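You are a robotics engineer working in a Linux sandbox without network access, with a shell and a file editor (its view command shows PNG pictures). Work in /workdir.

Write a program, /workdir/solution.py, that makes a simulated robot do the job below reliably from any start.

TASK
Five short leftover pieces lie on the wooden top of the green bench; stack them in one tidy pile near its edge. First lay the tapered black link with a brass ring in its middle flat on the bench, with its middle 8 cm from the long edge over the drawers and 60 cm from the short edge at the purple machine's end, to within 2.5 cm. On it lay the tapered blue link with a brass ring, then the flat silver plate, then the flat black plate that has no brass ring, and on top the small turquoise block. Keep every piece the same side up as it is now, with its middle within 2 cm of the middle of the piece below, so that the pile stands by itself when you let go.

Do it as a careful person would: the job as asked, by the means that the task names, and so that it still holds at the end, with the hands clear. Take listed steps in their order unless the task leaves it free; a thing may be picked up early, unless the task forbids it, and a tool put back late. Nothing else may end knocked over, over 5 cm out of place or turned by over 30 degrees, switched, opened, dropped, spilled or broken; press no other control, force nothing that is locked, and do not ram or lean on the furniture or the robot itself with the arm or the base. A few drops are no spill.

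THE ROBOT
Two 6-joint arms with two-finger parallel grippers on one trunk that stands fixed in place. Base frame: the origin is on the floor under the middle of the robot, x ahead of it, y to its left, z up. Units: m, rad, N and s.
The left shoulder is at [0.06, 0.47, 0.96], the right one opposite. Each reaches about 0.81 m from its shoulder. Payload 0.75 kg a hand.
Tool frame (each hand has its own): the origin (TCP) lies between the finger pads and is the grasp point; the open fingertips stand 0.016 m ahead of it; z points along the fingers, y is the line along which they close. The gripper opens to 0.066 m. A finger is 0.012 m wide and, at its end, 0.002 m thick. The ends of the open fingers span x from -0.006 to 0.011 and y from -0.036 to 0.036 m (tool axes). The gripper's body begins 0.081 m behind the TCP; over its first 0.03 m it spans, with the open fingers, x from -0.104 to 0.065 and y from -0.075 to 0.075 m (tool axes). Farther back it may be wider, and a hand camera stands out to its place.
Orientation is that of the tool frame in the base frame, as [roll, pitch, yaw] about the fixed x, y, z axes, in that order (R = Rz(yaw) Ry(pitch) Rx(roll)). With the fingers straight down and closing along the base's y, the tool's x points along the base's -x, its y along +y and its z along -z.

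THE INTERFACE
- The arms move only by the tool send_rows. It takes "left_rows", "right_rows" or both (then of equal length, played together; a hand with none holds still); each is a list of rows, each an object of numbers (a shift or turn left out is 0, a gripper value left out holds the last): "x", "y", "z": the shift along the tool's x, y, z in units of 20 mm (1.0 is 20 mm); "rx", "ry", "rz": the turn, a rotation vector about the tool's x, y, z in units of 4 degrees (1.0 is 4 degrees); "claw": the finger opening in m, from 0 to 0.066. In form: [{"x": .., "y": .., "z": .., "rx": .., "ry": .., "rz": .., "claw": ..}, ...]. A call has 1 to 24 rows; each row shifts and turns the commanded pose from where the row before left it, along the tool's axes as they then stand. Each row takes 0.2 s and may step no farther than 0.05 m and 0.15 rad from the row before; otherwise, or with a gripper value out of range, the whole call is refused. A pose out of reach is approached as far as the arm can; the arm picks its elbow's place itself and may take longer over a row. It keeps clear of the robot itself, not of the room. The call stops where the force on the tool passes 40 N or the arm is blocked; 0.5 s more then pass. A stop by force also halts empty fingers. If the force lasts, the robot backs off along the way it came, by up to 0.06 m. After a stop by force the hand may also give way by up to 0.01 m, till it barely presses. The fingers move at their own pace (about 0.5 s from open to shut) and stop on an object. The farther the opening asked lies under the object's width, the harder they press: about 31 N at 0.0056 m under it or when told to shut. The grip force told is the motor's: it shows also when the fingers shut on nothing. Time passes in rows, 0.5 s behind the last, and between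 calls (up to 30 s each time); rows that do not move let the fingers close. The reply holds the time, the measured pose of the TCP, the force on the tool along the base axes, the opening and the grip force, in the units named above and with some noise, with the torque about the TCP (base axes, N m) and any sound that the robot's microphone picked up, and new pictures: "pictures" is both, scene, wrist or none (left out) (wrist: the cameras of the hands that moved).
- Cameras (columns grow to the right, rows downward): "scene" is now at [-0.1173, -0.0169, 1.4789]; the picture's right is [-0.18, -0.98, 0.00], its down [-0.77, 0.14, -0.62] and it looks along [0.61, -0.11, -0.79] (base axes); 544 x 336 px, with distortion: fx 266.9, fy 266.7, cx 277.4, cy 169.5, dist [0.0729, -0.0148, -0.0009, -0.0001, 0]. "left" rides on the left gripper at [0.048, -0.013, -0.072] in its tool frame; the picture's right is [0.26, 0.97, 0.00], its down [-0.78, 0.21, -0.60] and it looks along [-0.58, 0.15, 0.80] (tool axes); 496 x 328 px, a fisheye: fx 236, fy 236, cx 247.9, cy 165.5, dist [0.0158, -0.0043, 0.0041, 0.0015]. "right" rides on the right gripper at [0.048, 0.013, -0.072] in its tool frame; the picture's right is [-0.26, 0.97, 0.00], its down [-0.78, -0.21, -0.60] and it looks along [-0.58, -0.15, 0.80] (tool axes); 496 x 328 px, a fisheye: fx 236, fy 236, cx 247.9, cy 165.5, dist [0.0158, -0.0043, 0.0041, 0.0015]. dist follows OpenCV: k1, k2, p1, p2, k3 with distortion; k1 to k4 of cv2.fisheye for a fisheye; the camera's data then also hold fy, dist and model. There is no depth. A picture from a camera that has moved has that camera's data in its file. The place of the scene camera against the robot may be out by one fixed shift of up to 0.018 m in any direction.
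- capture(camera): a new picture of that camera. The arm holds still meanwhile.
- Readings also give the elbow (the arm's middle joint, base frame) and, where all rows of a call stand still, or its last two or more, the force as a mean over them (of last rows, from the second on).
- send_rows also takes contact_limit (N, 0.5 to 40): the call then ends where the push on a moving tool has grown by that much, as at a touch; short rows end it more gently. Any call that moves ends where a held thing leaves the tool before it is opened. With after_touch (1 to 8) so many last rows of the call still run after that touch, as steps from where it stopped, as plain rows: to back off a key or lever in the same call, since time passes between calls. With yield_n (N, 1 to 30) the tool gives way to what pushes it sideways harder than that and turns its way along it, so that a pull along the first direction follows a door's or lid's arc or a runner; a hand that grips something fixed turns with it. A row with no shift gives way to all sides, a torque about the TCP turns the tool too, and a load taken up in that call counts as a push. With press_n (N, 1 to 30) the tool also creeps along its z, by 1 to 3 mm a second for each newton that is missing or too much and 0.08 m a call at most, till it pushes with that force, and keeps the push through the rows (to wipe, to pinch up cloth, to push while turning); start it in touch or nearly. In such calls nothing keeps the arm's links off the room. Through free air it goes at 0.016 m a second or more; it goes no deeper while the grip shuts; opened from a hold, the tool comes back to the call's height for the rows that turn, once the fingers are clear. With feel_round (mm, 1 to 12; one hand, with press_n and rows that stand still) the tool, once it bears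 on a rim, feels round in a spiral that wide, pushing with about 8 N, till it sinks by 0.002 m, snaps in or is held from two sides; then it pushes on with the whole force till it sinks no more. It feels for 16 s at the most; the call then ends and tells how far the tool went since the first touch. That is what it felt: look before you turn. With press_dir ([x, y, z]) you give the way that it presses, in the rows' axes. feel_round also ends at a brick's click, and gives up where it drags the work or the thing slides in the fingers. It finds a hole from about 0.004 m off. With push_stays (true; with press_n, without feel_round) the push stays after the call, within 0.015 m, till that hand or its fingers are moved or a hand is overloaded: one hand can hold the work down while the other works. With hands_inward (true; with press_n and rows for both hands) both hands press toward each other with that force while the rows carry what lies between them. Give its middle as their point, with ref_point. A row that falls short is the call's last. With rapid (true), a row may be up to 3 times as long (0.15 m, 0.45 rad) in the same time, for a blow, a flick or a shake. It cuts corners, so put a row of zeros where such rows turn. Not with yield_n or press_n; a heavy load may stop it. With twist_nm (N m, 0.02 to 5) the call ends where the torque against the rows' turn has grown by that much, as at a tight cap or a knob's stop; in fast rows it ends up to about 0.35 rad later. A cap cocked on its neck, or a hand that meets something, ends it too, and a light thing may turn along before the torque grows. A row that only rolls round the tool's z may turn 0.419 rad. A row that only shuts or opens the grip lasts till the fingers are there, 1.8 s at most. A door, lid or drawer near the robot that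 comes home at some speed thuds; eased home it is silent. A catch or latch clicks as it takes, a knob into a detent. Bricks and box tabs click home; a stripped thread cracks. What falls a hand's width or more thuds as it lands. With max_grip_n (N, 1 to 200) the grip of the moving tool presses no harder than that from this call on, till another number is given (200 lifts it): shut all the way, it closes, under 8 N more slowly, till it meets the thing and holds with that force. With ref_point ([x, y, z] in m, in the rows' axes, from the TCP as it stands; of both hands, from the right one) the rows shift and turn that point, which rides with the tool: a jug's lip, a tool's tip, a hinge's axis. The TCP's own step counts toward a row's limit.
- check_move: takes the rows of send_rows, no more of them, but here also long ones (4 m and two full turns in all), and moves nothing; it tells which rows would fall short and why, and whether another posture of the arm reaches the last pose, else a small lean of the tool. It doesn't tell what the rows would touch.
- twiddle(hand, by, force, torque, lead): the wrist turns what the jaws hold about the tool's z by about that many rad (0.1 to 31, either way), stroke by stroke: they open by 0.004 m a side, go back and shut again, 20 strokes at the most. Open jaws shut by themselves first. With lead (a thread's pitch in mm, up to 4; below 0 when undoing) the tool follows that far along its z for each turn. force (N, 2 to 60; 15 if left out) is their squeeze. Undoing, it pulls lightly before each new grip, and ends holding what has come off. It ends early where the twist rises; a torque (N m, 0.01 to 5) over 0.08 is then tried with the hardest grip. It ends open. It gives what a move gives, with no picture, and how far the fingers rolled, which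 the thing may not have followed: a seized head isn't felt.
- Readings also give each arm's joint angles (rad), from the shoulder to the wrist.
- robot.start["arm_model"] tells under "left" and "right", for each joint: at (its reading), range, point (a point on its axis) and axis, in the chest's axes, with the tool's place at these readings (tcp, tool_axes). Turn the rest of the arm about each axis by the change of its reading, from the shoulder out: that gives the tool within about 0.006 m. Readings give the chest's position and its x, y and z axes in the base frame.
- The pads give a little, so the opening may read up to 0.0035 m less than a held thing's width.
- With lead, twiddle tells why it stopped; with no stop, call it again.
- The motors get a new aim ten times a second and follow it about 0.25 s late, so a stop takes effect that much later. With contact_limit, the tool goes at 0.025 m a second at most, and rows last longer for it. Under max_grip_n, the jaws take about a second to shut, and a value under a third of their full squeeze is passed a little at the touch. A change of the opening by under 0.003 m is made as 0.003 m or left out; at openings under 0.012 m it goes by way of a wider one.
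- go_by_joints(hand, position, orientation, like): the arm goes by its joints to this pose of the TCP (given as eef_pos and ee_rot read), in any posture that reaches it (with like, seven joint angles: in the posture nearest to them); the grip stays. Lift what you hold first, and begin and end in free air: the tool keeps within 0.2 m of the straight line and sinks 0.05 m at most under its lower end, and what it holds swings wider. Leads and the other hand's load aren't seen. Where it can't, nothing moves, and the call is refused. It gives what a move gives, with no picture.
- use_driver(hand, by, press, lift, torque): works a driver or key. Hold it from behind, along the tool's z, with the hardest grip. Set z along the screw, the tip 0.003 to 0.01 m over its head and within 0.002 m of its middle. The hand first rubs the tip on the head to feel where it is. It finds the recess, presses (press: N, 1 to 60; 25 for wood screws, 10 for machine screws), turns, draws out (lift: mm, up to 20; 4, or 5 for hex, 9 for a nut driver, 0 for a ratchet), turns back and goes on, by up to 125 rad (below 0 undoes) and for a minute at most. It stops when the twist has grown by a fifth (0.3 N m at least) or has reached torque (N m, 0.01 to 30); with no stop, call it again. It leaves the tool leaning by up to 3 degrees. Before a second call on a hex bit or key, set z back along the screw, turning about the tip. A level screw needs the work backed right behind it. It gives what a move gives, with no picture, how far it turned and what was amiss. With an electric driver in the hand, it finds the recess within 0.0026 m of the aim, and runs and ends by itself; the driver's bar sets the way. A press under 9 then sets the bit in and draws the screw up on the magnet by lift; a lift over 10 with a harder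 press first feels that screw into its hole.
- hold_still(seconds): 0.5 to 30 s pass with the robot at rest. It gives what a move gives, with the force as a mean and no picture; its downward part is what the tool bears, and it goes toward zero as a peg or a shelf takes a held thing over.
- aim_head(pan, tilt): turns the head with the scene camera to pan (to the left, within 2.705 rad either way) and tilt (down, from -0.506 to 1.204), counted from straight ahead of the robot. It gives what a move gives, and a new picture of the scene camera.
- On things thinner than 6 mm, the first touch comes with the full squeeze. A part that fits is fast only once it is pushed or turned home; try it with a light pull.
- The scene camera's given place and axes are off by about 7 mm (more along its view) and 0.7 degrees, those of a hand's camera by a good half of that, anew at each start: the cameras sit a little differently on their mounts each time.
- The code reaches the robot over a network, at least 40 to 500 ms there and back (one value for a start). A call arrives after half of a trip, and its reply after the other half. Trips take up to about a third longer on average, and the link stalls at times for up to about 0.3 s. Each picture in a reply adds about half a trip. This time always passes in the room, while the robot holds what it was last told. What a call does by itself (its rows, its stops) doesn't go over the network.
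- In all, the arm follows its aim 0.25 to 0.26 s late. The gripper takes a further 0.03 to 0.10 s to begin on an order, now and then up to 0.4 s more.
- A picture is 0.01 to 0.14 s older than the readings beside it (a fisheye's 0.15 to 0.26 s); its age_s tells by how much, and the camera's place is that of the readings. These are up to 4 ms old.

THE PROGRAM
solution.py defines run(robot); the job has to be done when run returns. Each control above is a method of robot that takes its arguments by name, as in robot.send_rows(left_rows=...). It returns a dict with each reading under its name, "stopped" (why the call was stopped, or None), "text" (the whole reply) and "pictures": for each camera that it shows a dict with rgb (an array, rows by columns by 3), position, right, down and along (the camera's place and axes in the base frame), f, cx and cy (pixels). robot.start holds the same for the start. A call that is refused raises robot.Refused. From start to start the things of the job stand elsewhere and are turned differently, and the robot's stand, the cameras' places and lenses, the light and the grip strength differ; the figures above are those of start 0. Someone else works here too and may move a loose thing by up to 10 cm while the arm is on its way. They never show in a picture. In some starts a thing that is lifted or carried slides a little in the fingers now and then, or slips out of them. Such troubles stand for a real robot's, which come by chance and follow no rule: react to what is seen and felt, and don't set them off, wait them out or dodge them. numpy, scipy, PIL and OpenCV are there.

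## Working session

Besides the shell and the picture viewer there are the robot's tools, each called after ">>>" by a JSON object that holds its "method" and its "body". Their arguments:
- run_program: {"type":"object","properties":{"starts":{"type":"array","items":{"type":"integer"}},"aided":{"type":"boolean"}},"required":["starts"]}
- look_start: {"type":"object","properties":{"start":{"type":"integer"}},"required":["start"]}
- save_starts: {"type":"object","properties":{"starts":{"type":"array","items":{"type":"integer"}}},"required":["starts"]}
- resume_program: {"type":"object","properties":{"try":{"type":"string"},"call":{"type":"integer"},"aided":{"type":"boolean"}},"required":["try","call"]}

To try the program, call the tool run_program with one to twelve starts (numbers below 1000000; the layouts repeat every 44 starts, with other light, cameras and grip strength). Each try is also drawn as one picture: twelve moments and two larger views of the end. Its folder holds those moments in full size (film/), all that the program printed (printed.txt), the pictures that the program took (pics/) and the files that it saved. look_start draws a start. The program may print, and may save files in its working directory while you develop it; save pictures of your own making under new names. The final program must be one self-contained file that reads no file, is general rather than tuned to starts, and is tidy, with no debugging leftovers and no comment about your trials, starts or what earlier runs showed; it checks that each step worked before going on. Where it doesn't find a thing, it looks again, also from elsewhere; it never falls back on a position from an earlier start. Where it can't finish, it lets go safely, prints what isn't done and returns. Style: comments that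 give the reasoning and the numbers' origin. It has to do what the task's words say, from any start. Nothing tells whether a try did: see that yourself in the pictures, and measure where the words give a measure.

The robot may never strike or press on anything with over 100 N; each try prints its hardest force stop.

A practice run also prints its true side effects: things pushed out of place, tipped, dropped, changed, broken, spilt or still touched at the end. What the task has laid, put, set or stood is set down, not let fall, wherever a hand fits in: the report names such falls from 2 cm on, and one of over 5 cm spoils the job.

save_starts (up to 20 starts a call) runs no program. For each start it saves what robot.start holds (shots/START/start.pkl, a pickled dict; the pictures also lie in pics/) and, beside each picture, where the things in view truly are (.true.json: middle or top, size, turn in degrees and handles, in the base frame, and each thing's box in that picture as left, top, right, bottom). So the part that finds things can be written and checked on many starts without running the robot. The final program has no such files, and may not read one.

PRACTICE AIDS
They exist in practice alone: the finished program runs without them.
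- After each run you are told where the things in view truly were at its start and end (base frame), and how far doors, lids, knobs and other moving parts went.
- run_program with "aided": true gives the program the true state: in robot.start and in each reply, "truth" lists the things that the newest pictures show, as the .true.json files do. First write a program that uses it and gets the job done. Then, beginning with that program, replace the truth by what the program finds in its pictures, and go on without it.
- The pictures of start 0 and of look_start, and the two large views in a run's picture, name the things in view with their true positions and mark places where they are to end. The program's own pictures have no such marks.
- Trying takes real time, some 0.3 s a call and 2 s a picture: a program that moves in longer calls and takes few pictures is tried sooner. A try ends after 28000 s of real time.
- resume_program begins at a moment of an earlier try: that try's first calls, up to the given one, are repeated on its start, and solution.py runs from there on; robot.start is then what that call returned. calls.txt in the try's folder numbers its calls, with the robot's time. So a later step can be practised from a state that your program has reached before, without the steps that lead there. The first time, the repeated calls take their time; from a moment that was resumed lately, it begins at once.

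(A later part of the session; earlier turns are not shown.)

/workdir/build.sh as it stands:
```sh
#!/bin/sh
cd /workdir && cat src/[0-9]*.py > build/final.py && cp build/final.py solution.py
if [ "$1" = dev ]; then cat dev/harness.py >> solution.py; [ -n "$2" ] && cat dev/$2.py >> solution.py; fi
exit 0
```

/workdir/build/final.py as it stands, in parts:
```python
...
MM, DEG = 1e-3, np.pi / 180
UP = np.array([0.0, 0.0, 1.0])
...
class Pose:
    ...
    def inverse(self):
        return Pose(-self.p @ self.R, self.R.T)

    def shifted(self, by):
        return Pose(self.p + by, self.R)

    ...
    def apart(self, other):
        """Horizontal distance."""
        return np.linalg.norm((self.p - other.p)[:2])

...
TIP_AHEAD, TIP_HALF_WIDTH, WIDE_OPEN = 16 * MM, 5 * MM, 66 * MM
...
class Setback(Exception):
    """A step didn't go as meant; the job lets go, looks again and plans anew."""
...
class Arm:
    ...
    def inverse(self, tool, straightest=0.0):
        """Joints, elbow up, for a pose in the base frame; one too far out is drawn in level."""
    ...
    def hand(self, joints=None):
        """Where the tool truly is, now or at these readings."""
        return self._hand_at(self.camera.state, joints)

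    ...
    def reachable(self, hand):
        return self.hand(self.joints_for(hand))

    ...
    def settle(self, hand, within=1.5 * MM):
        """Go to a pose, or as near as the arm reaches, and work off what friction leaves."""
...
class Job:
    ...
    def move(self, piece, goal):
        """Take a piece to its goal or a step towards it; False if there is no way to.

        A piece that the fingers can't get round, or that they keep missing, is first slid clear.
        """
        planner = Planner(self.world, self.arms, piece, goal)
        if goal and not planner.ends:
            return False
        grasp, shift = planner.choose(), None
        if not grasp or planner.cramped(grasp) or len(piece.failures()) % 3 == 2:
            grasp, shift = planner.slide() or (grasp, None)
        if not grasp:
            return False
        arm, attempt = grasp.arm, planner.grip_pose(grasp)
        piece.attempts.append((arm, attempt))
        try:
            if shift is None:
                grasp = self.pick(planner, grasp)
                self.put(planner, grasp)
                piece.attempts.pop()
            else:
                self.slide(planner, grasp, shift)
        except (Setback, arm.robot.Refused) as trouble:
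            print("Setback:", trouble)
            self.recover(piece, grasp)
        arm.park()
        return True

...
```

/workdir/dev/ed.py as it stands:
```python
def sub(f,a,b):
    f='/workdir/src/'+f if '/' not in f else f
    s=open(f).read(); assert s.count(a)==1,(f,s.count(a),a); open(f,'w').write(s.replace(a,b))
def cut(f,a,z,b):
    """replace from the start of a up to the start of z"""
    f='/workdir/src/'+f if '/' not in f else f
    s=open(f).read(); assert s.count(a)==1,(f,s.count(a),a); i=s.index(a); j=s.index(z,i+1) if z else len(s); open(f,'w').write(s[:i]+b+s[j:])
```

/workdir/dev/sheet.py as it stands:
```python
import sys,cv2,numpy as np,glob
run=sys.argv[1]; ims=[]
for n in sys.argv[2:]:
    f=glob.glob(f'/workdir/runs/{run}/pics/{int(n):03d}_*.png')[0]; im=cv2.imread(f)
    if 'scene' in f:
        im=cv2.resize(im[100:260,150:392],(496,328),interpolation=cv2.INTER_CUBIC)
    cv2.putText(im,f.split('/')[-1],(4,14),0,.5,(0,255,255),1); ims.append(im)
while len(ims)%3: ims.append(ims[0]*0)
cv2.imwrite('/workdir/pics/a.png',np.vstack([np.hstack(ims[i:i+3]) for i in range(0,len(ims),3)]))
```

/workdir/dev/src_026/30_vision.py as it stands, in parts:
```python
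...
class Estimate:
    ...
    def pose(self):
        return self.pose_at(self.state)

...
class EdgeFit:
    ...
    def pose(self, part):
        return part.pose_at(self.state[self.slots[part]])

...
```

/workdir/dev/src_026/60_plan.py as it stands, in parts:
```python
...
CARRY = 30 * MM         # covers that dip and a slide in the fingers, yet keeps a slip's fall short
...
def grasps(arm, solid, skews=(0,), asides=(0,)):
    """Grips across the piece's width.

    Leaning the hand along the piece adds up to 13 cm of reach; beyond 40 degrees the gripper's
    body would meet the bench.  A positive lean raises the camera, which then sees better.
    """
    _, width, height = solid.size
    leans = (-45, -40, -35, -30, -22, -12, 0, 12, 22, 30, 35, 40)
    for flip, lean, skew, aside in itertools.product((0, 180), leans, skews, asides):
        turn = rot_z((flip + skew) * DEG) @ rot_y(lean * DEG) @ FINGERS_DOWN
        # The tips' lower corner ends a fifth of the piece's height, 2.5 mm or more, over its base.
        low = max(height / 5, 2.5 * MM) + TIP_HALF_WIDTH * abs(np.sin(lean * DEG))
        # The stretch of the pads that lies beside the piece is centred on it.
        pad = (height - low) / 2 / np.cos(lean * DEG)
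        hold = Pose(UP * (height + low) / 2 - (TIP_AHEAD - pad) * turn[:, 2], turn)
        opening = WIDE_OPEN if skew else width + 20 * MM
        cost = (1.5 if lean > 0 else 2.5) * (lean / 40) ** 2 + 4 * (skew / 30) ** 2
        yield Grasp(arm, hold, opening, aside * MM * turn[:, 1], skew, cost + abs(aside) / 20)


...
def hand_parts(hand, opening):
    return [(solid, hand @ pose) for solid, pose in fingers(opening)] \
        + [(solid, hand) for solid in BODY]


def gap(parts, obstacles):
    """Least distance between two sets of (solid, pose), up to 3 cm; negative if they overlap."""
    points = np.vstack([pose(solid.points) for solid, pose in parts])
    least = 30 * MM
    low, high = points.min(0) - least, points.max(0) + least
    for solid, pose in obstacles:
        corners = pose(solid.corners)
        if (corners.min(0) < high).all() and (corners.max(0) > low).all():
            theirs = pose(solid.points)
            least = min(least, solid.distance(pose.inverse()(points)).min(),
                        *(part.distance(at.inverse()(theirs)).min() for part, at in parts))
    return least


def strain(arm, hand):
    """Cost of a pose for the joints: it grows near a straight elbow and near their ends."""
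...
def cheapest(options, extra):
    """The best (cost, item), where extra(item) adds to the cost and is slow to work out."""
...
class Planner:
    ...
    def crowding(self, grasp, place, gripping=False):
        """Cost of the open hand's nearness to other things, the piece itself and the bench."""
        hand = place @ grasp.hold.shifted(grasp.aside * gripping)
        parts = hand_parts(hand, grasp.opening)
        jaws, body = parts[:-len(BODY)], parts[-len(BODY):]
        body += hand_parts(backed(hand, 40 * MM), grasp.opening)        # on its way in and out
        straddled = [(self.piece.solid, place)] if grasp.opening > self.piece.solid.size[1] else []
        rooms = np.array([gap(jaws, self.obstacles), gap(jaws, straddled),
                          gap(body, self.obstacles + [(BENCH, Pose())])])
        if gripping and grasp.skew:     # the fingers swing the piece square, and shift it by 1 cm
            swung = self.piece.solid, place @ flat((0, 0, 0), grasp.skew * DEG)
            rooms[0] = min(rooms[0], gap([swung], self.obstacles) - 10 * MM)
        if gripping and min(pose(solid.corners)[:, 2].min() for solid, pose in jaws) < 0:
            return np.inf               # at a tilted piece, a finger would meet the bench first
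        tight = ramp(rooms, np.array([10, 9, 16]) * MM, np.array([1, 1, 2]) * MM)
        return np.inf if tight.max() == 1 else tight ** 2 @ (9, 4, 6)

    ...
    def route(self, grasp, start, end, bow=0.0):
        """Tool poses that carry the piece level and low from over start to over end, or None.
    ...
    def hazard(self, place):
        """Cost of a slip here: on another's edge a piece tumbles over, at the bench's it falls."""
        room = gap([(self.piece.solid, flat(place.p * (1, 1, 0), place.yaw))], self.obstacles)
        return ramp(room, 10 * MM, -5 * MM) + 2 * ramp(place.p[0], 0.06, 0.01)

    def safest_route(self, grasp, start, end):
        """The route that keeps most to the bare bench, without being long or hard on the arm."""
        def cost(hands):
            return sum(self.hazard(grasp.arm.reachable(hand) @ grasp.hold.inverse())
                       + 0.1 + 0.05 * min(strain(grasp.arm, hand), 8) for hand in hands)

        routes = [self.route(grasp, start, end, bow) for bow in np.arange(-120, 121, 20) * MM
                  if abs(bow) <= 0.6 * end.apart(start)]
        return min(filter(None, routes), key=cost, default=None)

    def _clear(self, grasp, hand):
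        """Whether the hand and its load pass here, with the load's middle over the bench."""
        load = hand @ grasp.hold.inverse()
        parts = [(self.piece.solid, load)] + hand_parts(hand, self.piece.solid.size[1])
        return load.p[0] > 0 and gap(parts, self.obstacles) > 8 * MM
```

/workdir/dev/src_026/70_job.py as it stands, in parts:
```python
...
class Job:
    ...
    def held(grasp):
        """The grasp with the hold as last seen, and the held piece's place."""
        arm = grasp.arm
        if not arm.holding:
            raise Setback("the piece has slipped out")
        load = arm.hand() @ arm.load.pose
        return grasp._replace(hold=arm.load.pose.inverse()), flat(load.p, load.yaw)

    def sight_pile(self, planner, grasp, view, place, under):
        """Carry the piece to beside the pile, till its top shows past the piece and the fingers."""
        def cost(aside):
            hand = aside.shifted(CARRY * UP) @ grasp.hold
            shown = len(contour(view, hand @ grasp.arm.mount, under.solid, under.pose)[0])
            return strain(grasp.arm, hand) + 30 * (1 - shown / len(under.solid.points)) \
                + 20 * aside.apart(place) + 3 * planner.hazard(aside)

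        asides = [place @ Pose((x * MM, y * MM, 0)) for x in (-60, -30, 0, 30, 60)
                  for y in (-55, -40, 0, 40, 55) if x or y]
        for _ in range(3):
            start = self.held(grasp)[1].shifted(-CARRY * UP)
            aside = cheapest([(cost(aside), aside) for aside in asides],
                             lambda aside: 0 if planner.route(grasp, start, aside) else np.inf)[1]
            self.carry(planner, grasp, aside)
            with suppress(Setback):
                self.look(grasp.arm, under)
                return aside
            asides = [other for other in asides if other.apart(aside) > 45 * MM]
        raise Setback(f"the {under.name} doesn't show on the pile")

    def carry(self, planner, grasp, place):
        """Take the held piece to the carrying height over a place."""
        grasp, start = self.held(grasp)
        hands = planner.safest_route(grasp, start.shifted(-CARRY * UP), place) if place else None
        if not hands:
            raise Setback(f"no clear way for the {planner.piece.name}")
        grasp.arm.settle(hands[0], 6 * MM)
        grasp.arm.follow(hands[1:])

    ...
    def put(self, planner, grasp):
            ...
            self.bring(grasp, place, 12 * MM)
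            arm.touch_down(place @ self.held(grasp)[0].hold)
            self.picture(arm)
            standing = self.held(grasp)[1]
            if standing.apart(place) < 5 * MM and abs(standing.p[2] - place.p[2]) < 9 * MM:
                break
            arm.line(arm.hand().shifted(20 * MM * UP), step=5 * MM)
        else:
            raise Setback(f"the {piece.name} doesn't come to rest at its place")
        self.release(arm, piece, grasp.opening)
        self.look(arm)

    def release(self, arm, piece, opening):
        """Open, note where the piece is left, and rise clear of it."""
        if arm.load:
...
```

```bash
cd /workdir; cat runs/026_start481/printed.txt; ls runs/026_start481/pics | grep png | tail -22 | tr '\n' ' '; tail -42 runs/026_start481/calls.txt | tr '\n' ';'; cat dev/drops.py; grep -h "Setback" runs/*/printed.txt | grep -i "row" | sed 's/^Setback: //' | cut -c1-90 | sort | uniq -c | sort -rn | head -40
```

```text
Setback: stopped in row 10 (right hand): the held thing left the tool; the commanded pose is now the measured one
Stopped: the silver plate can't be found
Not in place: silver plate, black plate, turquoise block
075_left.png 078_left.png 087_left.png 093_left.png 096_left.png 100_left.png 106_left.png 110_left.png 118_scene.png 125_right.png 127_right.png 131_right.png 140_right.png 147_right.png 156_scene.png 157_scene.png 158_scene.png 164_right.png 175_left.png 186_right.png 196_left.png 207_right.png 135 288.8 s send_rows;136 294.2 s send_rows;137 295.0 s send_rows;138 300.1 s send_rows;139 301.0 s go_by_joints;140 302.4 s send_rows;141 307.3 s send_rows;142 312.7 s send_rows;143 314.0 s send_rows;144 315.0 s send_rows;145 318.9 s send_rows;146 323.0 s send_rows;147 327.8 s send_rows;148 328.7 s go_by_joints;149 330.0 s send_rows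;150 333.9 s send_rows;151 336.3 s send_rows;152 337.6 s send_rows;153 338.6 s send_rows;154 344.0 s send_rows;155 345.7 s send_rows;156 349.5 s send_rows;157 350.4 s go_by_joints;158 351.6 s send_rows;159 356.9 s send_rows;160 362.3 s send_rows;161 364.1 s send_rows;162 365.1 s send_rows;163 370.1 s send_rows;164 375.6 s send_rows;165 376.7 s send_rows;166 381.9 s send_rows;167 382.8 s go_by_joints;168 384.0 s send_rows;169 388.7 s send_rows;170 392.7 s send_rows;171 394.0 s send_rows;172 395.1 s send_rows;173 400.2 s send_rows;174 403.1 s send_rows;175 407.7 s send_rows;176 408.6 s go_by_joints;_put = Job.put
def _put_with_drop(job, planner, grasp):
    piece, arm, w = planner.piece, grasp.arm, job.world
    done = _T.setdefault('dropped', set())
    if piece not in done and planner.goal:
        done.add(piece)
        rng = np.random.default_rng(int(abs(arm.joints.sum()) * 1e6))
        job.look(arm)
        g, start = job.held(grasp)
        for _ in range(3000):
            other = w.uncovered()[rng.integers(len(w.uncovered()))]
            if other.under and rng.random() < 0.7: continue
            place = flat(other.top.p + rot_z(rng.uniform(0, 7)) @ (rng.uniform(.015, .08), 0, 0), start.yaw + rng.uniform(-.8, .8))
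            level = Pose(place.p - 5 * MM * UP, place.R)
            d = other.solid.distance(other.pose.inverse()(level.p))
            if d < -4 * MM or place.p[0] < .07 or gap([(piece.solid, level)], [(other.solid, other.pose)]) > -3 * MM: continue
            rel = place.inverse()(other.pose.p)
            if abs(rel[0]) < 35 * MM or abs(rel[1]) > 12 * MM: continue
            if not np.isfinite(strain(arm, place @ g.hold)) or not planner.route(g, start.shifted(-CARRY * UP), place): continue
            job.carry(planner, grasp, place)
            job.bring(grasp, place, CARRY, 4 * MM)
            _log('INJECTED drop of', piece.name, 'on', other.name, _f(place.p), 'outside by %.0f' % (d * 1e3))
            arm.grip(WIDE_OPEN); arm.opening = 0.0
            raise Setback('injected slip')
    return _put(job, planner, grasp)
Job.put = _put_with_drop
_survey = World.survey
def _blind_survey(w, views=()):
    _survey(w, views)
    if 'blind' not in _T:
        _T['blind'] = 1
        for p in w.pieces[2:4]: p.body, p.sure = None, False
        _log('INJECTED blindness')
World.survey = _blind_survey
_wrap(Job, 'survey', lambda r, job, *a: _T.get('swept') or (_T.update(swept=1), _log('FALLEN-swept', _pieces(job.world), [p.name for p in job.world.missing()])))
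     21 stopped in row 2 (right hand): the force on the tool passed its limit at 40 N (the reading
     15 stopped in row 6 (left hand): the held thing left the tool; the commanded pose is now the 
     12 stopped in row 5 (left hand): the held thing left the tool; the commanded pose is now the 
      5 stopped in row 6 (right hand): the held thing left the tool; the commanded pose is now the
      4 stopped in row 2 (right hand): the force on the tool passed its limit at 41 N (the reading
      3 stopped in row 3 (left hand): the force on the tool passed its limit at 40 N (the readings
      3 stopped in row 2 (right hand): the force on the tool passed its limit at 44 N (the reading
      2 stopped in row 8 (left hand): the held thing left the tool; the commanded pose is now the 
      2 stopped in row 5 (right hand): the held thing left the tool; the commanded pose is now the
      2 stopped in row 3 (left hand): the held thing left the tool; the commanded pose is now the 
      2 stopped in row 2 (right hand): the force on the tool passed its limit at 46 N (the reading
      2 stopped in row 2 (right hand): the force on the tool passed its limit at 45 N (the reading
      2 stopped in row 2 (right hand): the force on the tool passed its limit at 42 N (the reading
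      2 stopped in row 16 (left hand): the held thing left the tool; the commanded pose is now the
      2 stopped in row 10 (left hand): the held thing left the tool; the commanded pose is now the
      2 stopped in row 1 (right hand): the force on the tool passed its limit at 40 N (the reading
      2 stopped in row 1 (left hand): the held thing left the tool; the commanded pose is now the 
      1 stopped in row 9 (right hand): the held thing left the tool; the commanded pose is now the
      1 stopped in row 7 (right hand): the held thing left the tool; the commanded pose is now the
      1 stopped in row 7 (left hand): the held thing left the tool; the commanded pose is now the 
      1 stopped in row 4 (right hand): the held thing left the tool; the commanded pose is now the
      1 stopped in row 2 (right hand): the force on the tool passed its limit at 48 N (the reading
      1 stopped in row 2 (right hand): the force on the tool passed its limit at 47 N (the reading
      1 stopped in row 2 (right hand): the force on the tool passed its limit at 43 N (the reading
      1 stopped in row 18 (left hand): the held thing left the tool; the commanded pose is now the
      1 stopped in row 13 (right hand): the held thing left the tool; the commanded pose is now th
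      1 stopped in row 10 (right hand): the held thing left the tool; the commanded pose is now th
      1 stopped in row 1 (right hand): the force on the tool passed its limit at 49 N (the reading
```

View /workdir/runs/026_start481/film.png

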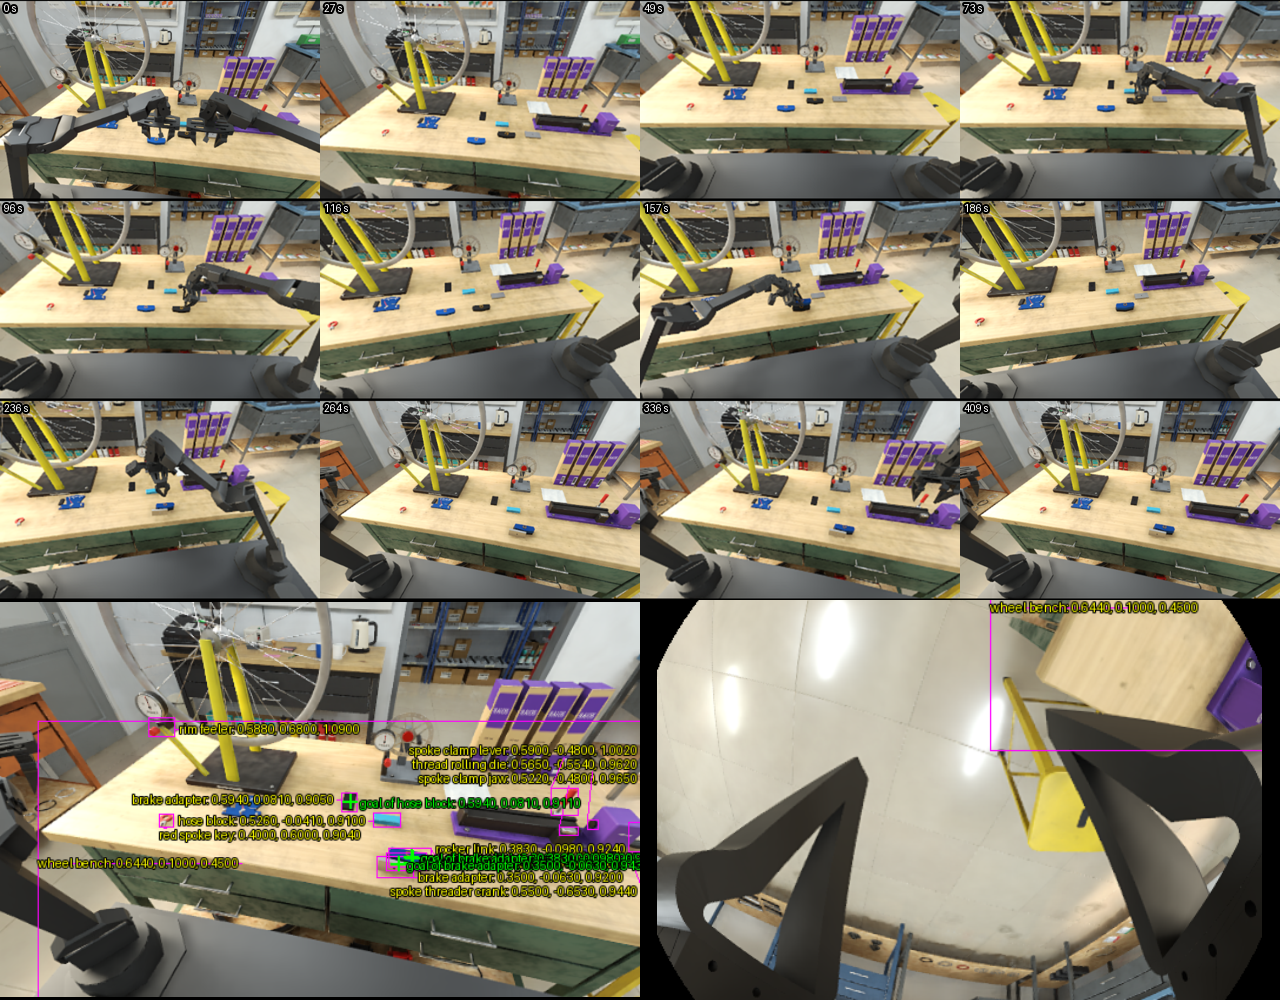

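```bash
cd /workdir; python dev/sheet.py 026_start481 118 131 140 147 156 164; ./build.sh dev; cat dev/brief.sh; cat dev/ed.py
```

```text
#!/bin/sh
# usage: brief.sh RUN [N lines]
grep "PICK\|INJECTED\|FALLEN\|SLIDE\|SETBACK\|STRAY\|MISSING\|STOPPED\|TEXT\|REFUSED\|Traceback\|Error\|head strains" /workdir/runs/$1/log.txt | cut -c1-${3:-130} | head -${2:-30}
def sub(f,a,b):
    f='/workdir/src/'+f if '/' not in f else f
    s=open(f).read(); assert s.count(a)==1,(f,s.count(a),a); open(f,'w').write(s.replace(a,b))
def cut(f,a,z,b):
    """replace from the start of a up to the start of z"""
    f='/workdir/src/'+f if '/' not in f else f
    s=open(f).read(); assert s.count(a)==1,(f,s.count(a),a); i=s.index(a); j=s.index(z,i+1) if z else len(s); open(f,'w').write(s[:i]+b+s[j:])
```

View /workdir/pics/a.png

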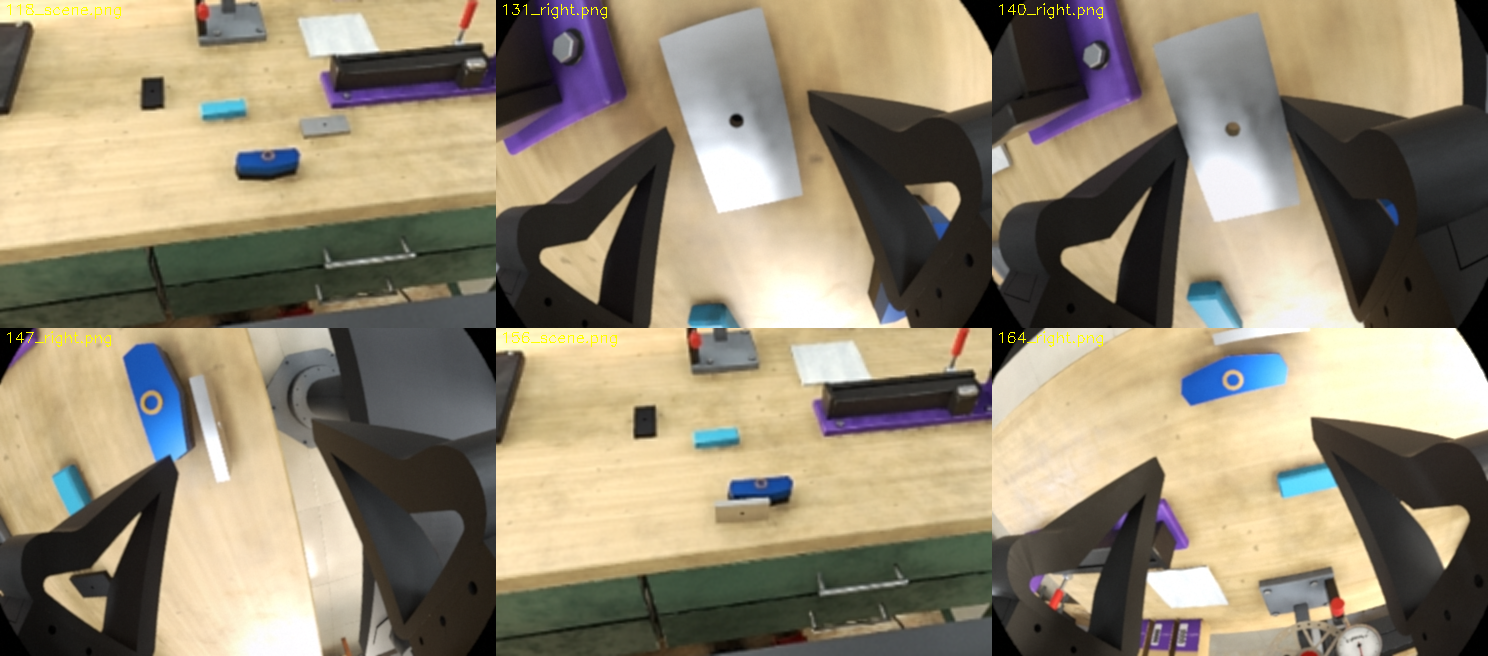

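>>> {"method": "run_program", "body": {"starts": [481,479], "aided": true}}

```text
start 481: the program ran to its end; ended at 452 s after 234 calls; force stops 0; side effects: none; picture: runs/028_start481/film.png
truly, at the start (base frame, m): rocker link middle [0.445, -0.065, 0.908], turned 90.0 degrees; wheel bench middle [0.644, 0.1, 0.45], turned -90.0 degrees; rocker link middle [0.387, 0.095, 0.908], turned 90.0 degrees; brake adapter middle [0.466, -0.208, 0.905], turned 90.0 degrees; brake adapter middle [0.594, 0.081, 0.905], turned -180.0 degrees; hose block middle [0.526, -0.041, 0.91], turned 90.0 degrees; spoke tension meter middle [0.506, 0.4, 0.91], turned -90.0 degrees; gauge needle middle [0.722, -0.005, 1.07], turned to 135.0 degrees (shut 0.0, open 270.0); rotor feeler middle [0.714, -0.025, 0.995], slid to 0.0 (shut 0.0, open 0.02)
truly, at the end (base frame, m): rocker link middle [0.383, -0.095, 0.908], turned 89.0 degrees; wheel bench middle [0.644, 0.1, 0.45], turned -90.0 degrees; rocker link middle [0.385, -0.1, 0.924], turned 89.0 degrees; brake adapter middle [0.386, -0.097, 0.937], turned 89.0 degrees; brake adapter middle [0.385, -0.098, 0.947], turned 88.0 degrees; hose block middle [0.386, -0.094, 0.962], turned 88.0 degrees; red spoke key middle [0.4, 0.6, 0.904], turned -70.0 degrees; spoke threader crank middle [0.55, -0.653, 0.944], turned to 0.0 degrees (shut 0.0, open 360.0); spoke clamp jaw middle [0.522, -0.48, 0.965], slid to 0.0 (shut 0.0, open 0.034); thread rolling die middle [0.565, -0.554, 0.962], turned to 0.0 degrees (shut 0.0, open 360.0); spoke clamp lever middle [0.59, -0.48, 1.002], turned to 0.0 degrees (shut 0.0, open 60.0)
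truly, parts that move: gauge needle turns from 0 (shut) to 270 (open) degrees: 135 at the start, 135 to 135 on the way, 135 at the end; rotor feeler slides from 0 (shut) to 20 (open) mm: 0 at the start, 0 to 0 on the way, 0 at the end; rim feeler slides from 0 (shut) to 20 (open) mm: 0 at the start, 0 to 0 on the way, 0 at the end; spoke threader crank turns from 0 (shut) to 360 (open) degrees: 0 at the start, 0 to 0 on the way, 0 at the end; spoke clamp lever turns from 0 (shut) to 60 (open) degrees: 0 at the start, 0 to 0 on the way, 0 at the end; spoke clamp jaw slides from 0 (shut) to 34 (open) mm: 0 at the start, 0 to 0 on the way, 0 at the end; thread rolling die turns from 0 (shut) to 360 (open) degrees: 0 at the start, 0 to 0 on the way, 0 at the end; rotor on the gauge turns from 0 (shut) to 360 (open) degrees: 0 at the start, 0 to 0 on the way, 0 at the end
Setback: the silver plate isn't where it was
The pile stands.

start 479: the program ran to its end; ended at 658 s after 328 calls; force stops 0; side effects: none; picture: runs/028_start479/film.png
truly, at the start (base frame, m): rocker link middle [0.508, -0.103, 0.908], turned 90.0 degrees; wheel bench middle [0.694, 0.15, 0.45], turned -90.0 degrees; rocker link middle [0.417, 0.139, 0.908], turned 90.0 degrees; brake adapter middle [0.522, -0.329, 0.905], turned 90.0 degrees; brake adapter middle [0.493, 0.181, 0.905], turned -180.0 degrees; hose block middle [0.639, -0.135, 0.91], turned 90.0 degrees; spoke clamp jaw middle [0.572, -0.43, 0.965], slid to 0.0 (shut 0.0, open 0.034); spoke clamp lever middle [0.64, -0.43, 1.002], turned to 0.0 degrees (shut 0.0, open 60.0)
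truly, at the end (base frame, m): rocker link middle [0.433, -0.048, 0.908], turned 90.0 degrees; wheel bench middle [0.694, 0.15, 0.45], turned -90.0 degrees; rocker link middle [0.434, -0.05, 0.924], turned 90.0 degrees; brake adapter middle [0.434, -0.049, 0.937], turned 90.0 degrees; brake adapter middle [0.436, -0.051, 0.947], turned 91.0 degrees; hose block middle [0.436, -0.051, 0.962], turned 90.0 degrees; red spoke key middle [0.45, 0.65, 0.904], turned -70.0 degrees; rim feeler middle [0.638, 0.73, 1.09], slid to 0.0 (shut 0.0, open 0.02); spoke threader crank middle [0.6, -0.603, 0.944], turned to 0.0 degrees (shut 0.0, open 360.0); spoke tension meter middle [0.532, 0.45, 0.91], turned -90.0 degrees
truly, parts that move: spoke clamp jaw slides from 0 (shut) to 34 (open) mm: 0 at the start, 0 to 0 on the way, 0 at the end; spoke clamp lever turns from 0 (shut) to 60 (open) degrees: 0 at the start, 0 to 0 on the way, 0 at the end; rim feeler slides from 0 (shut) to 20 (open) mm: 0 at the start, 0 to 0 on the way, 0 at the end; spoke threader crank turns from 0 (shut) to 360 (open) degrees: 0 at the start, 0 to 0 on the way, 0 at the end; thread rolling die turns from 0 (shut) to 360 (open) degrees: 0 at the start, 0 to 0 on the way, 0 at the end; rotor feeler slides from 0 (shut) to 20 (open) mm: 0 at the start, 0 to 0 on the way, 0 at the end; rotor on the gauge turns from 0 (shut) to 360 (open) degrees: 0 at the start, 0 to 0 on the way, 0 at the end; wheel bench upper right drawer slides from 0 (shut) to 380 (open) mm: 0 at the start, 0 to 0 on the way, 0 at the end
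The pile stands.
```

```bash
cd /workdir; grep "PICK\|SLIDE\|carried\|SETBACK" runs/028_start481/log.txt | cut -c1-140; echo; grep "PICK\|SLIDE\|carried\|SETBACK" runs/028_start479/log.txt | cut -c1-140; echo; grep -h "carried to" runs/01[6-9]*/log.txt runs/02*/log.txt | awk '$6+0>5' | sed 's/.*\[//; s/\].*//' | awk '{printf "%d %d\n", ($1-80)/10, ($2-600)/10}' | sort | uniq -c | sort -rn | head -20
```

```text
 17 PICK black link right lean 12 skew 0 aside 0 q [0.75 0.82 0.93 0.16 1.25 2.28]
 42   carried to [80 600 0] 90
 57 PICK blue link left lean 40 skew 0 aside 0 q [-0.66 0.51 1.60 -0.85 0.76 -1.66]
 77   carried to [137 663 16] 90
100 PICK silver plate right lean 12 skew 0 aside 0 q [0.62 0.77 1.02 -0.11 1.48 -0.96]
108 SETBACK in pick the silver plate isn't where it was
116 PICK silver plate right lean 12 skew 0 aside 0 q [0.52 0.87 0.83 0.27 1.35 2.01]
138   carried to [137 540 32] 89
157 PICK black plate left lean -40 skew 0 aside 0 q [-0.72 1.02 0.71 0.48 0.99 -1.00]
177   carried to [141 631 42] -92
196 PICK turquoise block right lean 35 skew 0 aside 0 q [0.56 1.00 0.70 0.62 1.13 1.92]
213   carried to [137 539 52] 88

 16 PICK black link right lean 12 skew 0 aside 0 q [0.62 0.92 0.75 0.17 1.35 2.17]
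 34   carried to [80 600 0] 90
 55 PICK blue link left lean -35 skew 0 aside 0 q [-0.56 0.51 1.56 -0.71 0.86 1.45]
 71   carried to [135 661 16] 90
 74   carried to [25 600 16] 90
107 SLIDE[-21.7 12.5 0.0] silver plate right lean 0 skew 0 aside 0 q [0.29 0.68 1.13 -0.00 1.34 -1.33]
130 PICK silver plate right lean 12 skew 0 aside 0 q [0.24 0.62 1.27 0.22 1.23 1.71]
146   carried to [136 541 32] 91
165 PICK black plate left lean -40 skew 0 aside 0 q [-0.81 0.54 1.55 0.86 0.70 -1.35]
182   carried to [136 630 42] -90
203 SLIDE[-20.0 34.6 0.0] turquoise block right lean -40 skew 0 aside 0 q [0.64 0.98 0.72 -0.50 0.91 0.80]
224 SLIDE[-90.0 0.0 0.0] turquoise block right lean -30 skew 0 aside 0 q [0.57 1.06 0.51 -0.01 1.06 0.01]
244 SLIDE[-25.0 0.0 0.0] turquoise block right lean 22 skew 0 aside 0 q [0.59 0.88 0.80 0.20 1.13 2.58]
269 SLIDE[-21.7 -12.5 0.0] turquoise block right lean 22 skew 0 aside 0 q [0.55 0.93 0.71 0.34 1.32 2.03]
291 PICK turquoise block right lean -22 skew 0 aside 0 q [0.56 0.86 0.90 0.35 1.21 -1.13]
311   carried to [138 568 52] 91

     41 5 6
     33 5 -6
     29 5 5
     26 5 3
     26 5 2
     18 5 -3
      7 6 5
      7 5 -5
      6 6 2
      6 5 -2
      5 -5 3
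      4 5 4
      4 5 0
      4 -5 -3
      3 6 6
      3 6 3
      3 6 -6
      3 -5 -2
      2 -5 5
      2 -5 2
```

```bash
cd /workdir; export PYTHONPATH=$PYTHONPATH:dev; python - <<'E'
from ed import *
sub('60_plan.py','''        # The tips' lower corner ends a fifth of the piece's height, 2.5 mm or more, over its base.
        low = max(height / 5, 2.5 * MM) + TIP_HALF_WIDTH * abs(np.sin(lean * DEG))
''','''        # The tips' lower corner ends a quarter of the piece's height over its base.
        low = height / 4 + TIP_HALF_WIDTH * abs(np.sin(lean * DEG))
''')
sub('60_plan.py','''def gap(parts, obstacles):
''','''def lowest(parts):
    return min(pose(solid.corners)[:, 2].min() for solid, pose in parts)


def gap(parts, obstacles):
''')
sub('60_plan.py','''        if gripping and min(pose(solid.corners)[:, 2].min() for solid, pose in jaws) < 0:
''','''        if gripping and lowest(jaws) < 0:
''')
cut('60_plan.py','    def safest_route(','    def _clear(','''    def safest_route(self, grasp, start, end):
        """The (cost, route) that keeps most to the bare bench, yet is short and easy on the arm."""
        def risk(hands):
            return sum(self.hazard(grasp.arm.reachable(hand) @ grasp.hold.inverse())
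                       + 0.1 + 0.05 * min(strain(grasp.arm, hand), 8) for hand in hands)

        routes = [self.route(grasp, start, end, bow) for bow in np.arange(-120, 121, 20) * MM
                  if abs(bow) <= 0.6 * end.apart(start)]
        return cheapest([(0.0, hands) for hands in routes if hands], risk)

''')
sub('70_job.py','''                             lambda aside: 0 if planner.route(grasp, start, aside) else np.inf)[1]
''','''                             lambda aside: 2 * planner.safest_route(grasp, start, aside)[0])[1]
''')
sub('70_job.py','''        hands = planner.safest_route(grasp, start.shifted(-CARRY * UP), place) if place else None
''','''        hands = place and planner.safest_route(grasp, start.shifted(-CARRY * UP), place)[1]
''')
sub('70_job.py','''            raise Setback(f"the {piece.name} doesn't come to rest at its place")
''','''            raise Setback(f"the {piece.name} doesn't come to rest at its place")
        # Tips that reach nearly to the piece's base may rest on the one below, and would drag it
        # along as they open.  The picture tells their height to about 1.5 mm.
        if place.p[2] > MM and lowest(hand_parts(self.held(grasp)[0].hold, arm.opening)) < 2 * MM:
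            arm.settle(arm.hand().shifted(2.5 * MM * UP))
''')
E
./build.sh; cat dev/t_plan.py; cat src/30_vision.py
```

```text
import pickle,time; from dbg import *; from truth import layout
np.set_printoptions(precision=2,suppress=True,linewidth=170)
class Fake:
    def __init__(s,n): s.start=pickle.load(open(f'/workdir/shots/{n}/start.pkl','rb'))
def setup(n):
    L=layout(n); job=Job(Fake(n))
    for a in job.arms: a.stand=Pose((-L['front'],-L['end'],-.9)); a.joints=a.parked
    for p in job.world.pieces: p.lay(flat((L[p.name][0]-L['front'],L[p.name][1]-L['end'],0),L[p.name][2])); p.sure=True
    return job,L
def desc(g,pose):
    R=(pose@g.hold).R; q=g.arm.joints_for(pose@g.hold)
    return "%s l%d s%d a%d e%.2f"%(g.arm.side[0],round(np.arcsin(R[2,0])/DEG),g.skew,round(np.linalg.norm(g.aside)*1e3),q[2])
def simulate(job,out,gaps=None):
    def move(piece,goal):
        t=time.time(); pl=Planner(job.world,job.arms,piece,goal); g=pl.choose()
        if goal and not pl.ends: out.append('NOROOM'); return False
        if not g or pl.cramped(g):
            s=pl.slide()
            if s:
                out.append('SLIDE %s r%.0f %s %s'%(piece.name,pl.room(piece.pose)*1e3,g and round(pl.crowding(g,piece.pose,True),1),str((s[1][:2]*1e3).round())+desc(s[0],piece.pose)+" %.0fs"%(time.time()-t))); piece.lay(piece.pose.shifted(s[1])); piece.sure=True; return True
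        if not g: out.append(f'{piece.name}:NONE({time.time()-t:.0f}s)'); return False
        c,place=pl.onward(g,piece.pose); d=desc(g,piece.pose)
        tag='' if goal and place.apart(goal)<1e-3 else ' STOP(%.2f,%.2f)'%tuple(place.p[:2])
        out.append(f'{piece.name[:3]}{piece.name.split()[1][0]} {d}{tag} k{pl.crowding(g,piece.pose,True):.0f}/{pl.crowding(g,place):.0f}'.replace(' s0','').replace(' a0','').replace(' k0/0','')+(f' {time.time()-t:.0f}s' if time.time()-t>10 else ''))
        if gaps is not None: gaps(job,pl,g,place)
        piece.body=None; piece.lay(place,job.world.support_at(place.p)); piece.sure=True; return True
    job.move=move
    try:
        for _ in range(12):
            if not job.step(): return True
    except Setback as e: out.append('FAIL '+str(e))
if __name__=='__main__':
  for n in map(int,sys.argv[1:]):
    job,L=setup(n); out=[]; simulate(job,out)
    print(n,'f%.2f e%.2f'%(L['front'],L['end']),' | '.join(out),flush=True)
# ---------------------------------------------------------------- vision

class Estimate:
    """A pose that depends on uncertain numbers: their mean (state) and covariance."""

    def __init__(self, pose_at, sigma):
        self.pose_at = pose_at
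        self.state = np.zeros(len(sigma))
        self.cov = np.diag(np.square(sigma))

    @property
    def pose(self):
        return self.pose_at(self.state)

    def loosen(self, sigma):
        self.cov = self.cov + np.diag(np.square(sigma))

    def slope(self, state):
        """The nudge of the pose per unit of each of the numbers."""
        here, step = self.pose_at(state), 1e-5
        return np.stack([self.pose_at(state + d).minus(here) / step
                         for d in step * np.eye(len(state))], 1)


class Body(Estimate):
    """A solid near a given pose; sigma covers its shift and its turn."""

    def __init__(self, solid, pose, sigma=(1e-6,) * 6):
        super().__init__(pose.nudged, sigma)
        self.solid = solid


class View:
    """One picture: its lens, its colours, and the part of it that the hand doesn't cover."""

    def __init__(self, picture):
        self.rgb = cv2.GaussianBlur(picture["rgb"].astype(np.float32), (0, 0), 0.7)
        self.focal = np.array([picture["f"], picture["fy"]])
        self.centre = np.array([picture["cx"], picture["cy"]])
        self.dist, self.fisheye = picture["dist"], picture["model"] == "fisheye"
        axes = np.array([picture["right"], picture["down"], picture["along"]]).T
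        self.told = Pose(picture["position"], Rotation.from_matrix(axes).as_matrix())
        self.free = np.zeros(self.rgb.shape[:2], np.uint8)
        self.free[3:-3, 3:-3] = 1

    def pixels(self, points):
        """Pixels of points in the camera's frame, and whether they show."""
        x, y, z = np.moveaxis(points, -1, 0)
        k = self.dist
        if self.fisheye:
            radius = np.hypot(x, y) + 1e-12
            angle = np.minimum(np.arctan2(radius, z), 1.6)
            scale = angle * np.polyval([*k[3::-1], 1], angle ** 2) / radius
            u, v, in_lens = x * scale, y * scale, angle < 1.07    # black corners lie beyond
        else:
            a, b = np.clip([x, y] / np.maximum(z, 1e-6), -2, 2)
            r2 = a * a + b * b
            scale = np.polyval([k[4], k[1], k[0], 1], r2)
            u = a * scale + 2 * k[2] * a * b + k[3] * (r2 + 2 * a * a)
            v = b * scale + 2 * k[3] * a * b + k[2] * (r2 + 2 * b * b)
            in_lens = r2 < 3
        uv = np.stack([u, v], -1) * self.focal + self.centre
        column, row = np.moveaxis(np.clip(uv, 0, np.array(self.free.shape[::-1]) - 1), -1, 0)
        return uv, in_lens & (self.free[row.astype(int), column.astype(int)] > 0)

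    def cover(self, things, camera):
        """Rule out the pixels that these things take up, with a rim of 3 pixels."""
        for solid, pose in things:
            outline = cv2.convexHull(self.pixels((camera.inverse() @ pose)(solid.points))[0]
                                     .round().astype(np.int32))
            cv2.fillConvexPoly(self.free, outline, 0)
            cv2.polylines(self.free, [outline], True, 0, 6)

    @staticmethod
    def sample(image, uv):
        return cv2.remap(image, uv.astype(np.float32), None, cv2.INTER_LINEAR,
                         borderMode=cv2.BORDER_REPLICATE)

    @cached_property
    def likeness(self):
        """For each colour, how much every pixel looks like it (0 to 1).

        Red minus blue over brightness (warmth) is 0.3 to 0.6 for wood, half of the wood's for
        the floor, within 0.15 of zero for black and silver, and under -0.4 for blue and
        turquoise.  Green lies 0.3 to 0.6 of the way from red to blue in the first of these and
        over 0.7 in the second.  Black has under 0.6 of the wood's brightness, silver over 0.7.
        Green minus blue over brightness is up to 0.45 for wood and 0.8 for the yellow stool.
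        """
        red, green, blue = np.moveaxis(self.rgb, -1, 0)
        bright = self.rgb.mean(-1) + 1
        warmth, yellow = (red - blue) / bright, ramp((green - blue) / bright, 0.5, 0.65)
        woody = (warmth > 0.25) & (bright > 80)
        if woody.any():
            wood_warmth, wood_bright = np.percentile(warmth[woody], 65), np.median(bright[woody])
        else:
            wood_warmth, wood_bright = 0.45, 160.0
        bright = bright / wood_bright
        warmth = warmth * np.minimum(bright / 0.75, 1)       # colours bleed into dark pixels
        hue = (green - red) / np.maximum(blue - red, 1)
        clipped = ramp(blue, 240, 250)                       # overexposed, blue turns turquoise
        other = np.maximum(ramp(warmth / wood_warmth, 0.7, 0.4), ramp(bright, 0.68, 0.48))
        grey, cold = other * ramp(warmth, -0.4, -0.2), ramp(warmth, -0.05, -0.25)
        images = {"wood": ramp(warmth / wood_warmth, 0.55, 0.8) * (1 - yellow),
                  "any": other,
                  "black": grey * ramp(bright, 0.75, 0.55),
                  "silver": grey * ramp(bright, 0.5, 0.7),
                  "blue": cold * np.maximum(ramp(hue, 0.7, 0.6), clipped) * ramp(hue, -0.1, 0.1),
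                  "turquoise": cold * ramp(hue, 0.6, 0.7)}
        return {colour: image.astype(np.float32) for colour, image in images.items()}

    def edge_offsets(self, uv, normal, reach, wood_ends=False):
        """Distance along each normal to the best colour edge within reach, and its strength.

        With wood_ends, edges don't count whose darker side is wood, such as the bench's rim.
        """
        offsets = np.arange(-np.ceil(reach) - 1, np.ceil(reach) + 1.1, 0.5)
        line = uv[:, None] + offsets[:, None] * normal[:, None]
        tangent = normal[:, None, ::-1] * [1, -1]
        colour = sum(self.sample(self.rgb, line + k * tangent) for k in (-1.2, 0, 1.2)) / 3
        change = np.linalg.norm(colour[:, 2:] - colour[:, :-2], axis=-1)
        before, here, after = change[:, :-2], change[:, 1:-1], change[:, 2:]
        offsets = offsets[2:-2]
        # Grain and wood figure stay under 5 grey levels a pixel.
        peaks = (here >= before) & (here > after) & (here > 5)
        if wood_ends:
            darker = np.sign((colour[:, 1:-3] - colour[:, 3:-1]).sum(-1))[..., None]
            beyond = line[:, 2:-2] + 2.5 * darker * normal[:, None]
            peaks &= self.sample(self.likeness["wood"], beyond) < 0.5
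        merit = peaks * np.sqrt(here) * np.exp(-(offsets / reach) ** 2)
        best = np.arange(len(uv)), merit.argmax(1)
        bend = np.minimum(before[best] - 2 * here[best] + after[best], -1e-6)
        return (offsets[best[1]] + 0.25 * (before[best] - after[best]) / bend * peaks[best],
                here[best] * peaks[best])


def contour(view, camera, solid, pose, screens=()):
    """Edge points of a solid that show: their places, pixels and steps along the edge."""
    towards = pose.inverse()(camera.p) - solid.points
    towards /= np.linalg.norm(towards, axis=1)[:, None]
    facing1, facing2 = (towards * solid.face1).sum(1), (towards * solid.face2).sum(1)
    keep = facing1 * facing2 < 0
    if solid is not BENCH:      # whose top and rim look alike; on the pieces square edges show
        keep |= (np.minimum(facing1, facing2) > 0.15) & ((solid.face1 * solid.face2).sum(1) < 0.3)
    points = pose(solid.points[keep])
    uv, shows = view.pixels(camera.inverse()(points))
    shows &= ~hidden(screens, camera.p, points)
    return points[shows], uv[shows], solid.steps[keep][shows] @ pose.R.T


class EdgeFit:
    """Camera and bodies moved, within their uncertainty, till their edges meet the picture's.

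    Gauss-Newton with a shrinking search reach (pixels; one for all bodies or one each) and robust
    weights, from the present states or those in `starts`.  A body's edges count as `worth` points
    at most.  Nothing changes until `adopt` is called.
    """

    def __init__(self, view, camera, bodies, reaches, starts=(), screens=(), worth=np.inf):
        self.parts, self.worth = [camera] + bodies, worth
        ends = np.cumsum([len(part.state) for part in self.parts])
        self.slots = {part: slice(end - len(part.state), end)
                      for part, end in zip(self.parts, ends)}
        prior = np.concatenate([part.state for part in self.parts])
        stiffness = block_diag(*[np.linalg.inv(part.cov) for part in self.parts])
        self.state = np.concatenate([dict(starts).get(part, part.state) for part in self.parts])
        for reach in reaches:
            reach = np.broadcast_to(reach, len(bodies))
            slopes, offsets, weights, owners = self._measure(view, reach, list(screens))
            change, reach = np.zeros_like(prior), reach[owners]
            for _ in range(3):
                misses = offsets - slopes @ change
                noise = np.maximum(reach / 3, 0.7)
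                trust = weights / (1 + (misses / (0.35 * reach)) ** 2) / noise ** 2
                self.information = stiffness + slopes.T @ (slopes * trust[:, None])
                change = np.linalg.solve(self.information, slopes.T @ (trust * offsets)
                                         - stiffness @ (self.state - prior))
            self.state = self.state + change
        met = (np.abs(misses) < 1.2) & (weights > 0)
        # How far, in squared standard deviations, the fit has taken things from what was known.
        strains = (self.state - prior) * (stiffness @ (self.state - prior))
        self.camera_strain = strains[self.slots[camera]].sum()
        self.merit = (weights * np.exp(-2 * misses ** 2)).sum() - 0.5 * strains.sum()
        # The share of each body's contour that met an edge; a short contour proves little.
        self.support = {body: met[owners == i].sum() / max((owners == i).sum(), 20)
                        for i, body in enumerate(bodies)}

    def _measure(self, view, reach, screens):
        camera, *bodies = self.parts
        eye = self.pose(camera)
        into, eye_slope = eye.inverse(), camera.slope(self.state[self.slots[camera]])
        screens += [(body.solid, self.pose(body)) for body in bodies if body.solid is not BENCH]
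        rows = [(np.zeros((0, len(self.state))), [], [], np.zeros(0, int))]
        for i, body in enumerate(bodies):
            pose = self.pose(body)
            points, uv, steps = contour(view, eye, body.solid, pose, screens)
            if not len(points):
                continue
            flow = np.stack([view.pixels(into(points + d))[0] - uv
                             for d in 1e-5 * np.eye(3)], -1) / 1e-5
            along = np.einsum("nij,nj->ni", flow, steps)
            spacing = np.linalg.norm(along, axis=1) + 1e-9
            normal = along[:, ::-1] * [1, -1] / spacing[:, None]
            offsets, strength = view.edge_offsets(uv, normal, reach[i], body.solid is BENCH)
            pull = np.einsum("ni,nij->nj", normal, flow)
            slopes = np.zeros((len(points), len(self.state)))
            slopes[:, self.slots[camera]] = -np.c_[pull, np.cross(points - eye.p, pull)] @ eye_slope
            slopes[:, self.slots[body]] = np.c_[pull, np.cross(points - pose.p, pull)] \
                @ body.slope(self.state[self.slots[body]])
            # Points under 5 pixels apart share their blur, so they count for less.
            weights = np.minimum(spacing / 5, 1) * ramp(strength, 4, 15)
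            weights *= min(1, self.worth / (weights.sum() + 1e-9))
            rows.append((slopes, offsets, weights, np.full(len(points), i)))
        return map(np.concatenate, zip(*rows))

    def pose(self, part):
        return part.pose_at(self.state[self.slots[part]])

    def adopt(self):
        cov = np.linalg.inv(self.information)
        for part, slot in self.slots.items():
            part.state, part.cov = self.state[slot], cov[slot, slot]


def top_view(view, camera, image, centre, half, cell, screens):
    """The image on a square grid in the level plane through centre; which cells show."""
    ticks = np.arange(-round(half / cell), round(half / cell) + 1) * cell
    grid = centre + np.stack([*np.meshgrid(ticks, ticks), np.zeros((len(ticks),) * 2)], -1)
    uv, shows = view.pixels(camera.inverse()(grid))
    shows[shows] = ~hidden(screens, camera.p, grid[shows])
    return grid, view.sample(image, uv), shows


Match = namedtuple("Match", "pose contrast shown")


def match(view, camera, image, solid, around, radius, yaws, cell, screens=(), avoid=()):
    """Where a solid lying flat within radius of the pose `around` best fits the image.

    The contrast is the image's mean on the solid's top less that in a band round its silhouette:
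    1 for a perfect patch, 0 for an even area.  The sides, which may mirror the wood, and what
    doesn't show count for nothing; `shown` is the share of the top that does.
    """
    band_cells = round((40 if solid is BENCH else 9) * MM / cell)
    half_cells = round(1.3 * np.abs(solid.corners).max() / cell) + band_cells
    height = solid.corners[:, 2].max()
    middle = around.p + UP * height
    disc = cv2.getStructuringElement(cv2.MORPH_ELLIPSE, (2 * band_cells + 1,) * 2)
    grid, values, shows = top_view(view, camera, image, middle, radius + half_cells * cell, cell,
                                   screens)
    if solid is not BENCH:
        shows &= BENCH.distance(grid * (1, 1, 0)) < MM
    evidence = ((values - 0.5) * shows).astype(np.float32)
    allowed = np.linalg.norm(grid - middle, axis=-1) <= radius
    for place in avoid:
        allowed &= np.linalg.norm((grid - place)[..., :2], axis=-1) > 25 * MM
    best = -np.inf, Match(around, 0.0, 0.0)
    if camera.p[2] < middle[2] + 10 * MM:       # its top doesn't show from there
        return best[1]
    for yaw in yaws:
        sight = flat(around.p, yaw)(solid.corners) - camera.p
        shadow = camera.p + sight * ((middle - camera.p)[2] / sight[:, 2:])
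        outline = (((shadow - middle)[:, :2] / cell + half_cells) * 16).astype(np.int32)
        face, whole = (cv2.fillConvexPoly(np.zeros((2 * half_cells + 1,) * 2, np.float32),
                                          cv2.convexHull(corners), 1, shift=4)
                       for corners in (outline[solid.corners[:, 2] == height], outline))
        inner = face - cv2.erode(face, disc) if solid is BENCH else face
        outer = cv2.dilate(whole, disc) - whole
        score = cv2.filter2D(evidence, -1, inner / inner.sum() - outer / outer.sum(),
                             borderType=cv2.BORDER_CONSTANT)
        at = np.unravel_index(np.where(allowed, score, -1).argmax(), score.shape)
        if score[at] > best[0]:
            seen, total = (np.array([cv2.filter2D(layer, -1, part / part.sum())[at]
                                     for part in (inner, outer)])
                           for layer in (shows.astype(np.float32), evidence))
            best = score[at], Match(flat((*grid[at][:2], around.p[2]), yaw),
                                    total / (seen + 1e-3) @ (1, -1), seen[0] * allowed[at])
    return best[1]


def shows_brass(view, camera, top):
    """Whether a ring shows in the middle of this top face.

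    There, red minus blue stands 25 grey levels or more over what it is towards the ends.
    """
    spots = np.array([box((x - 7, x, x + 7), (-7, 0, 7), [0]) for x in (-25, 0, 25)]) * MM
    colours = view.sample(view.rgb, view.pixels(camera.inverse()(top(spots)))[0]).mean(1)
    return (colours[:, 0] - colours[:, 2]) @ (-0.5, 1, -0.5) > 13
```

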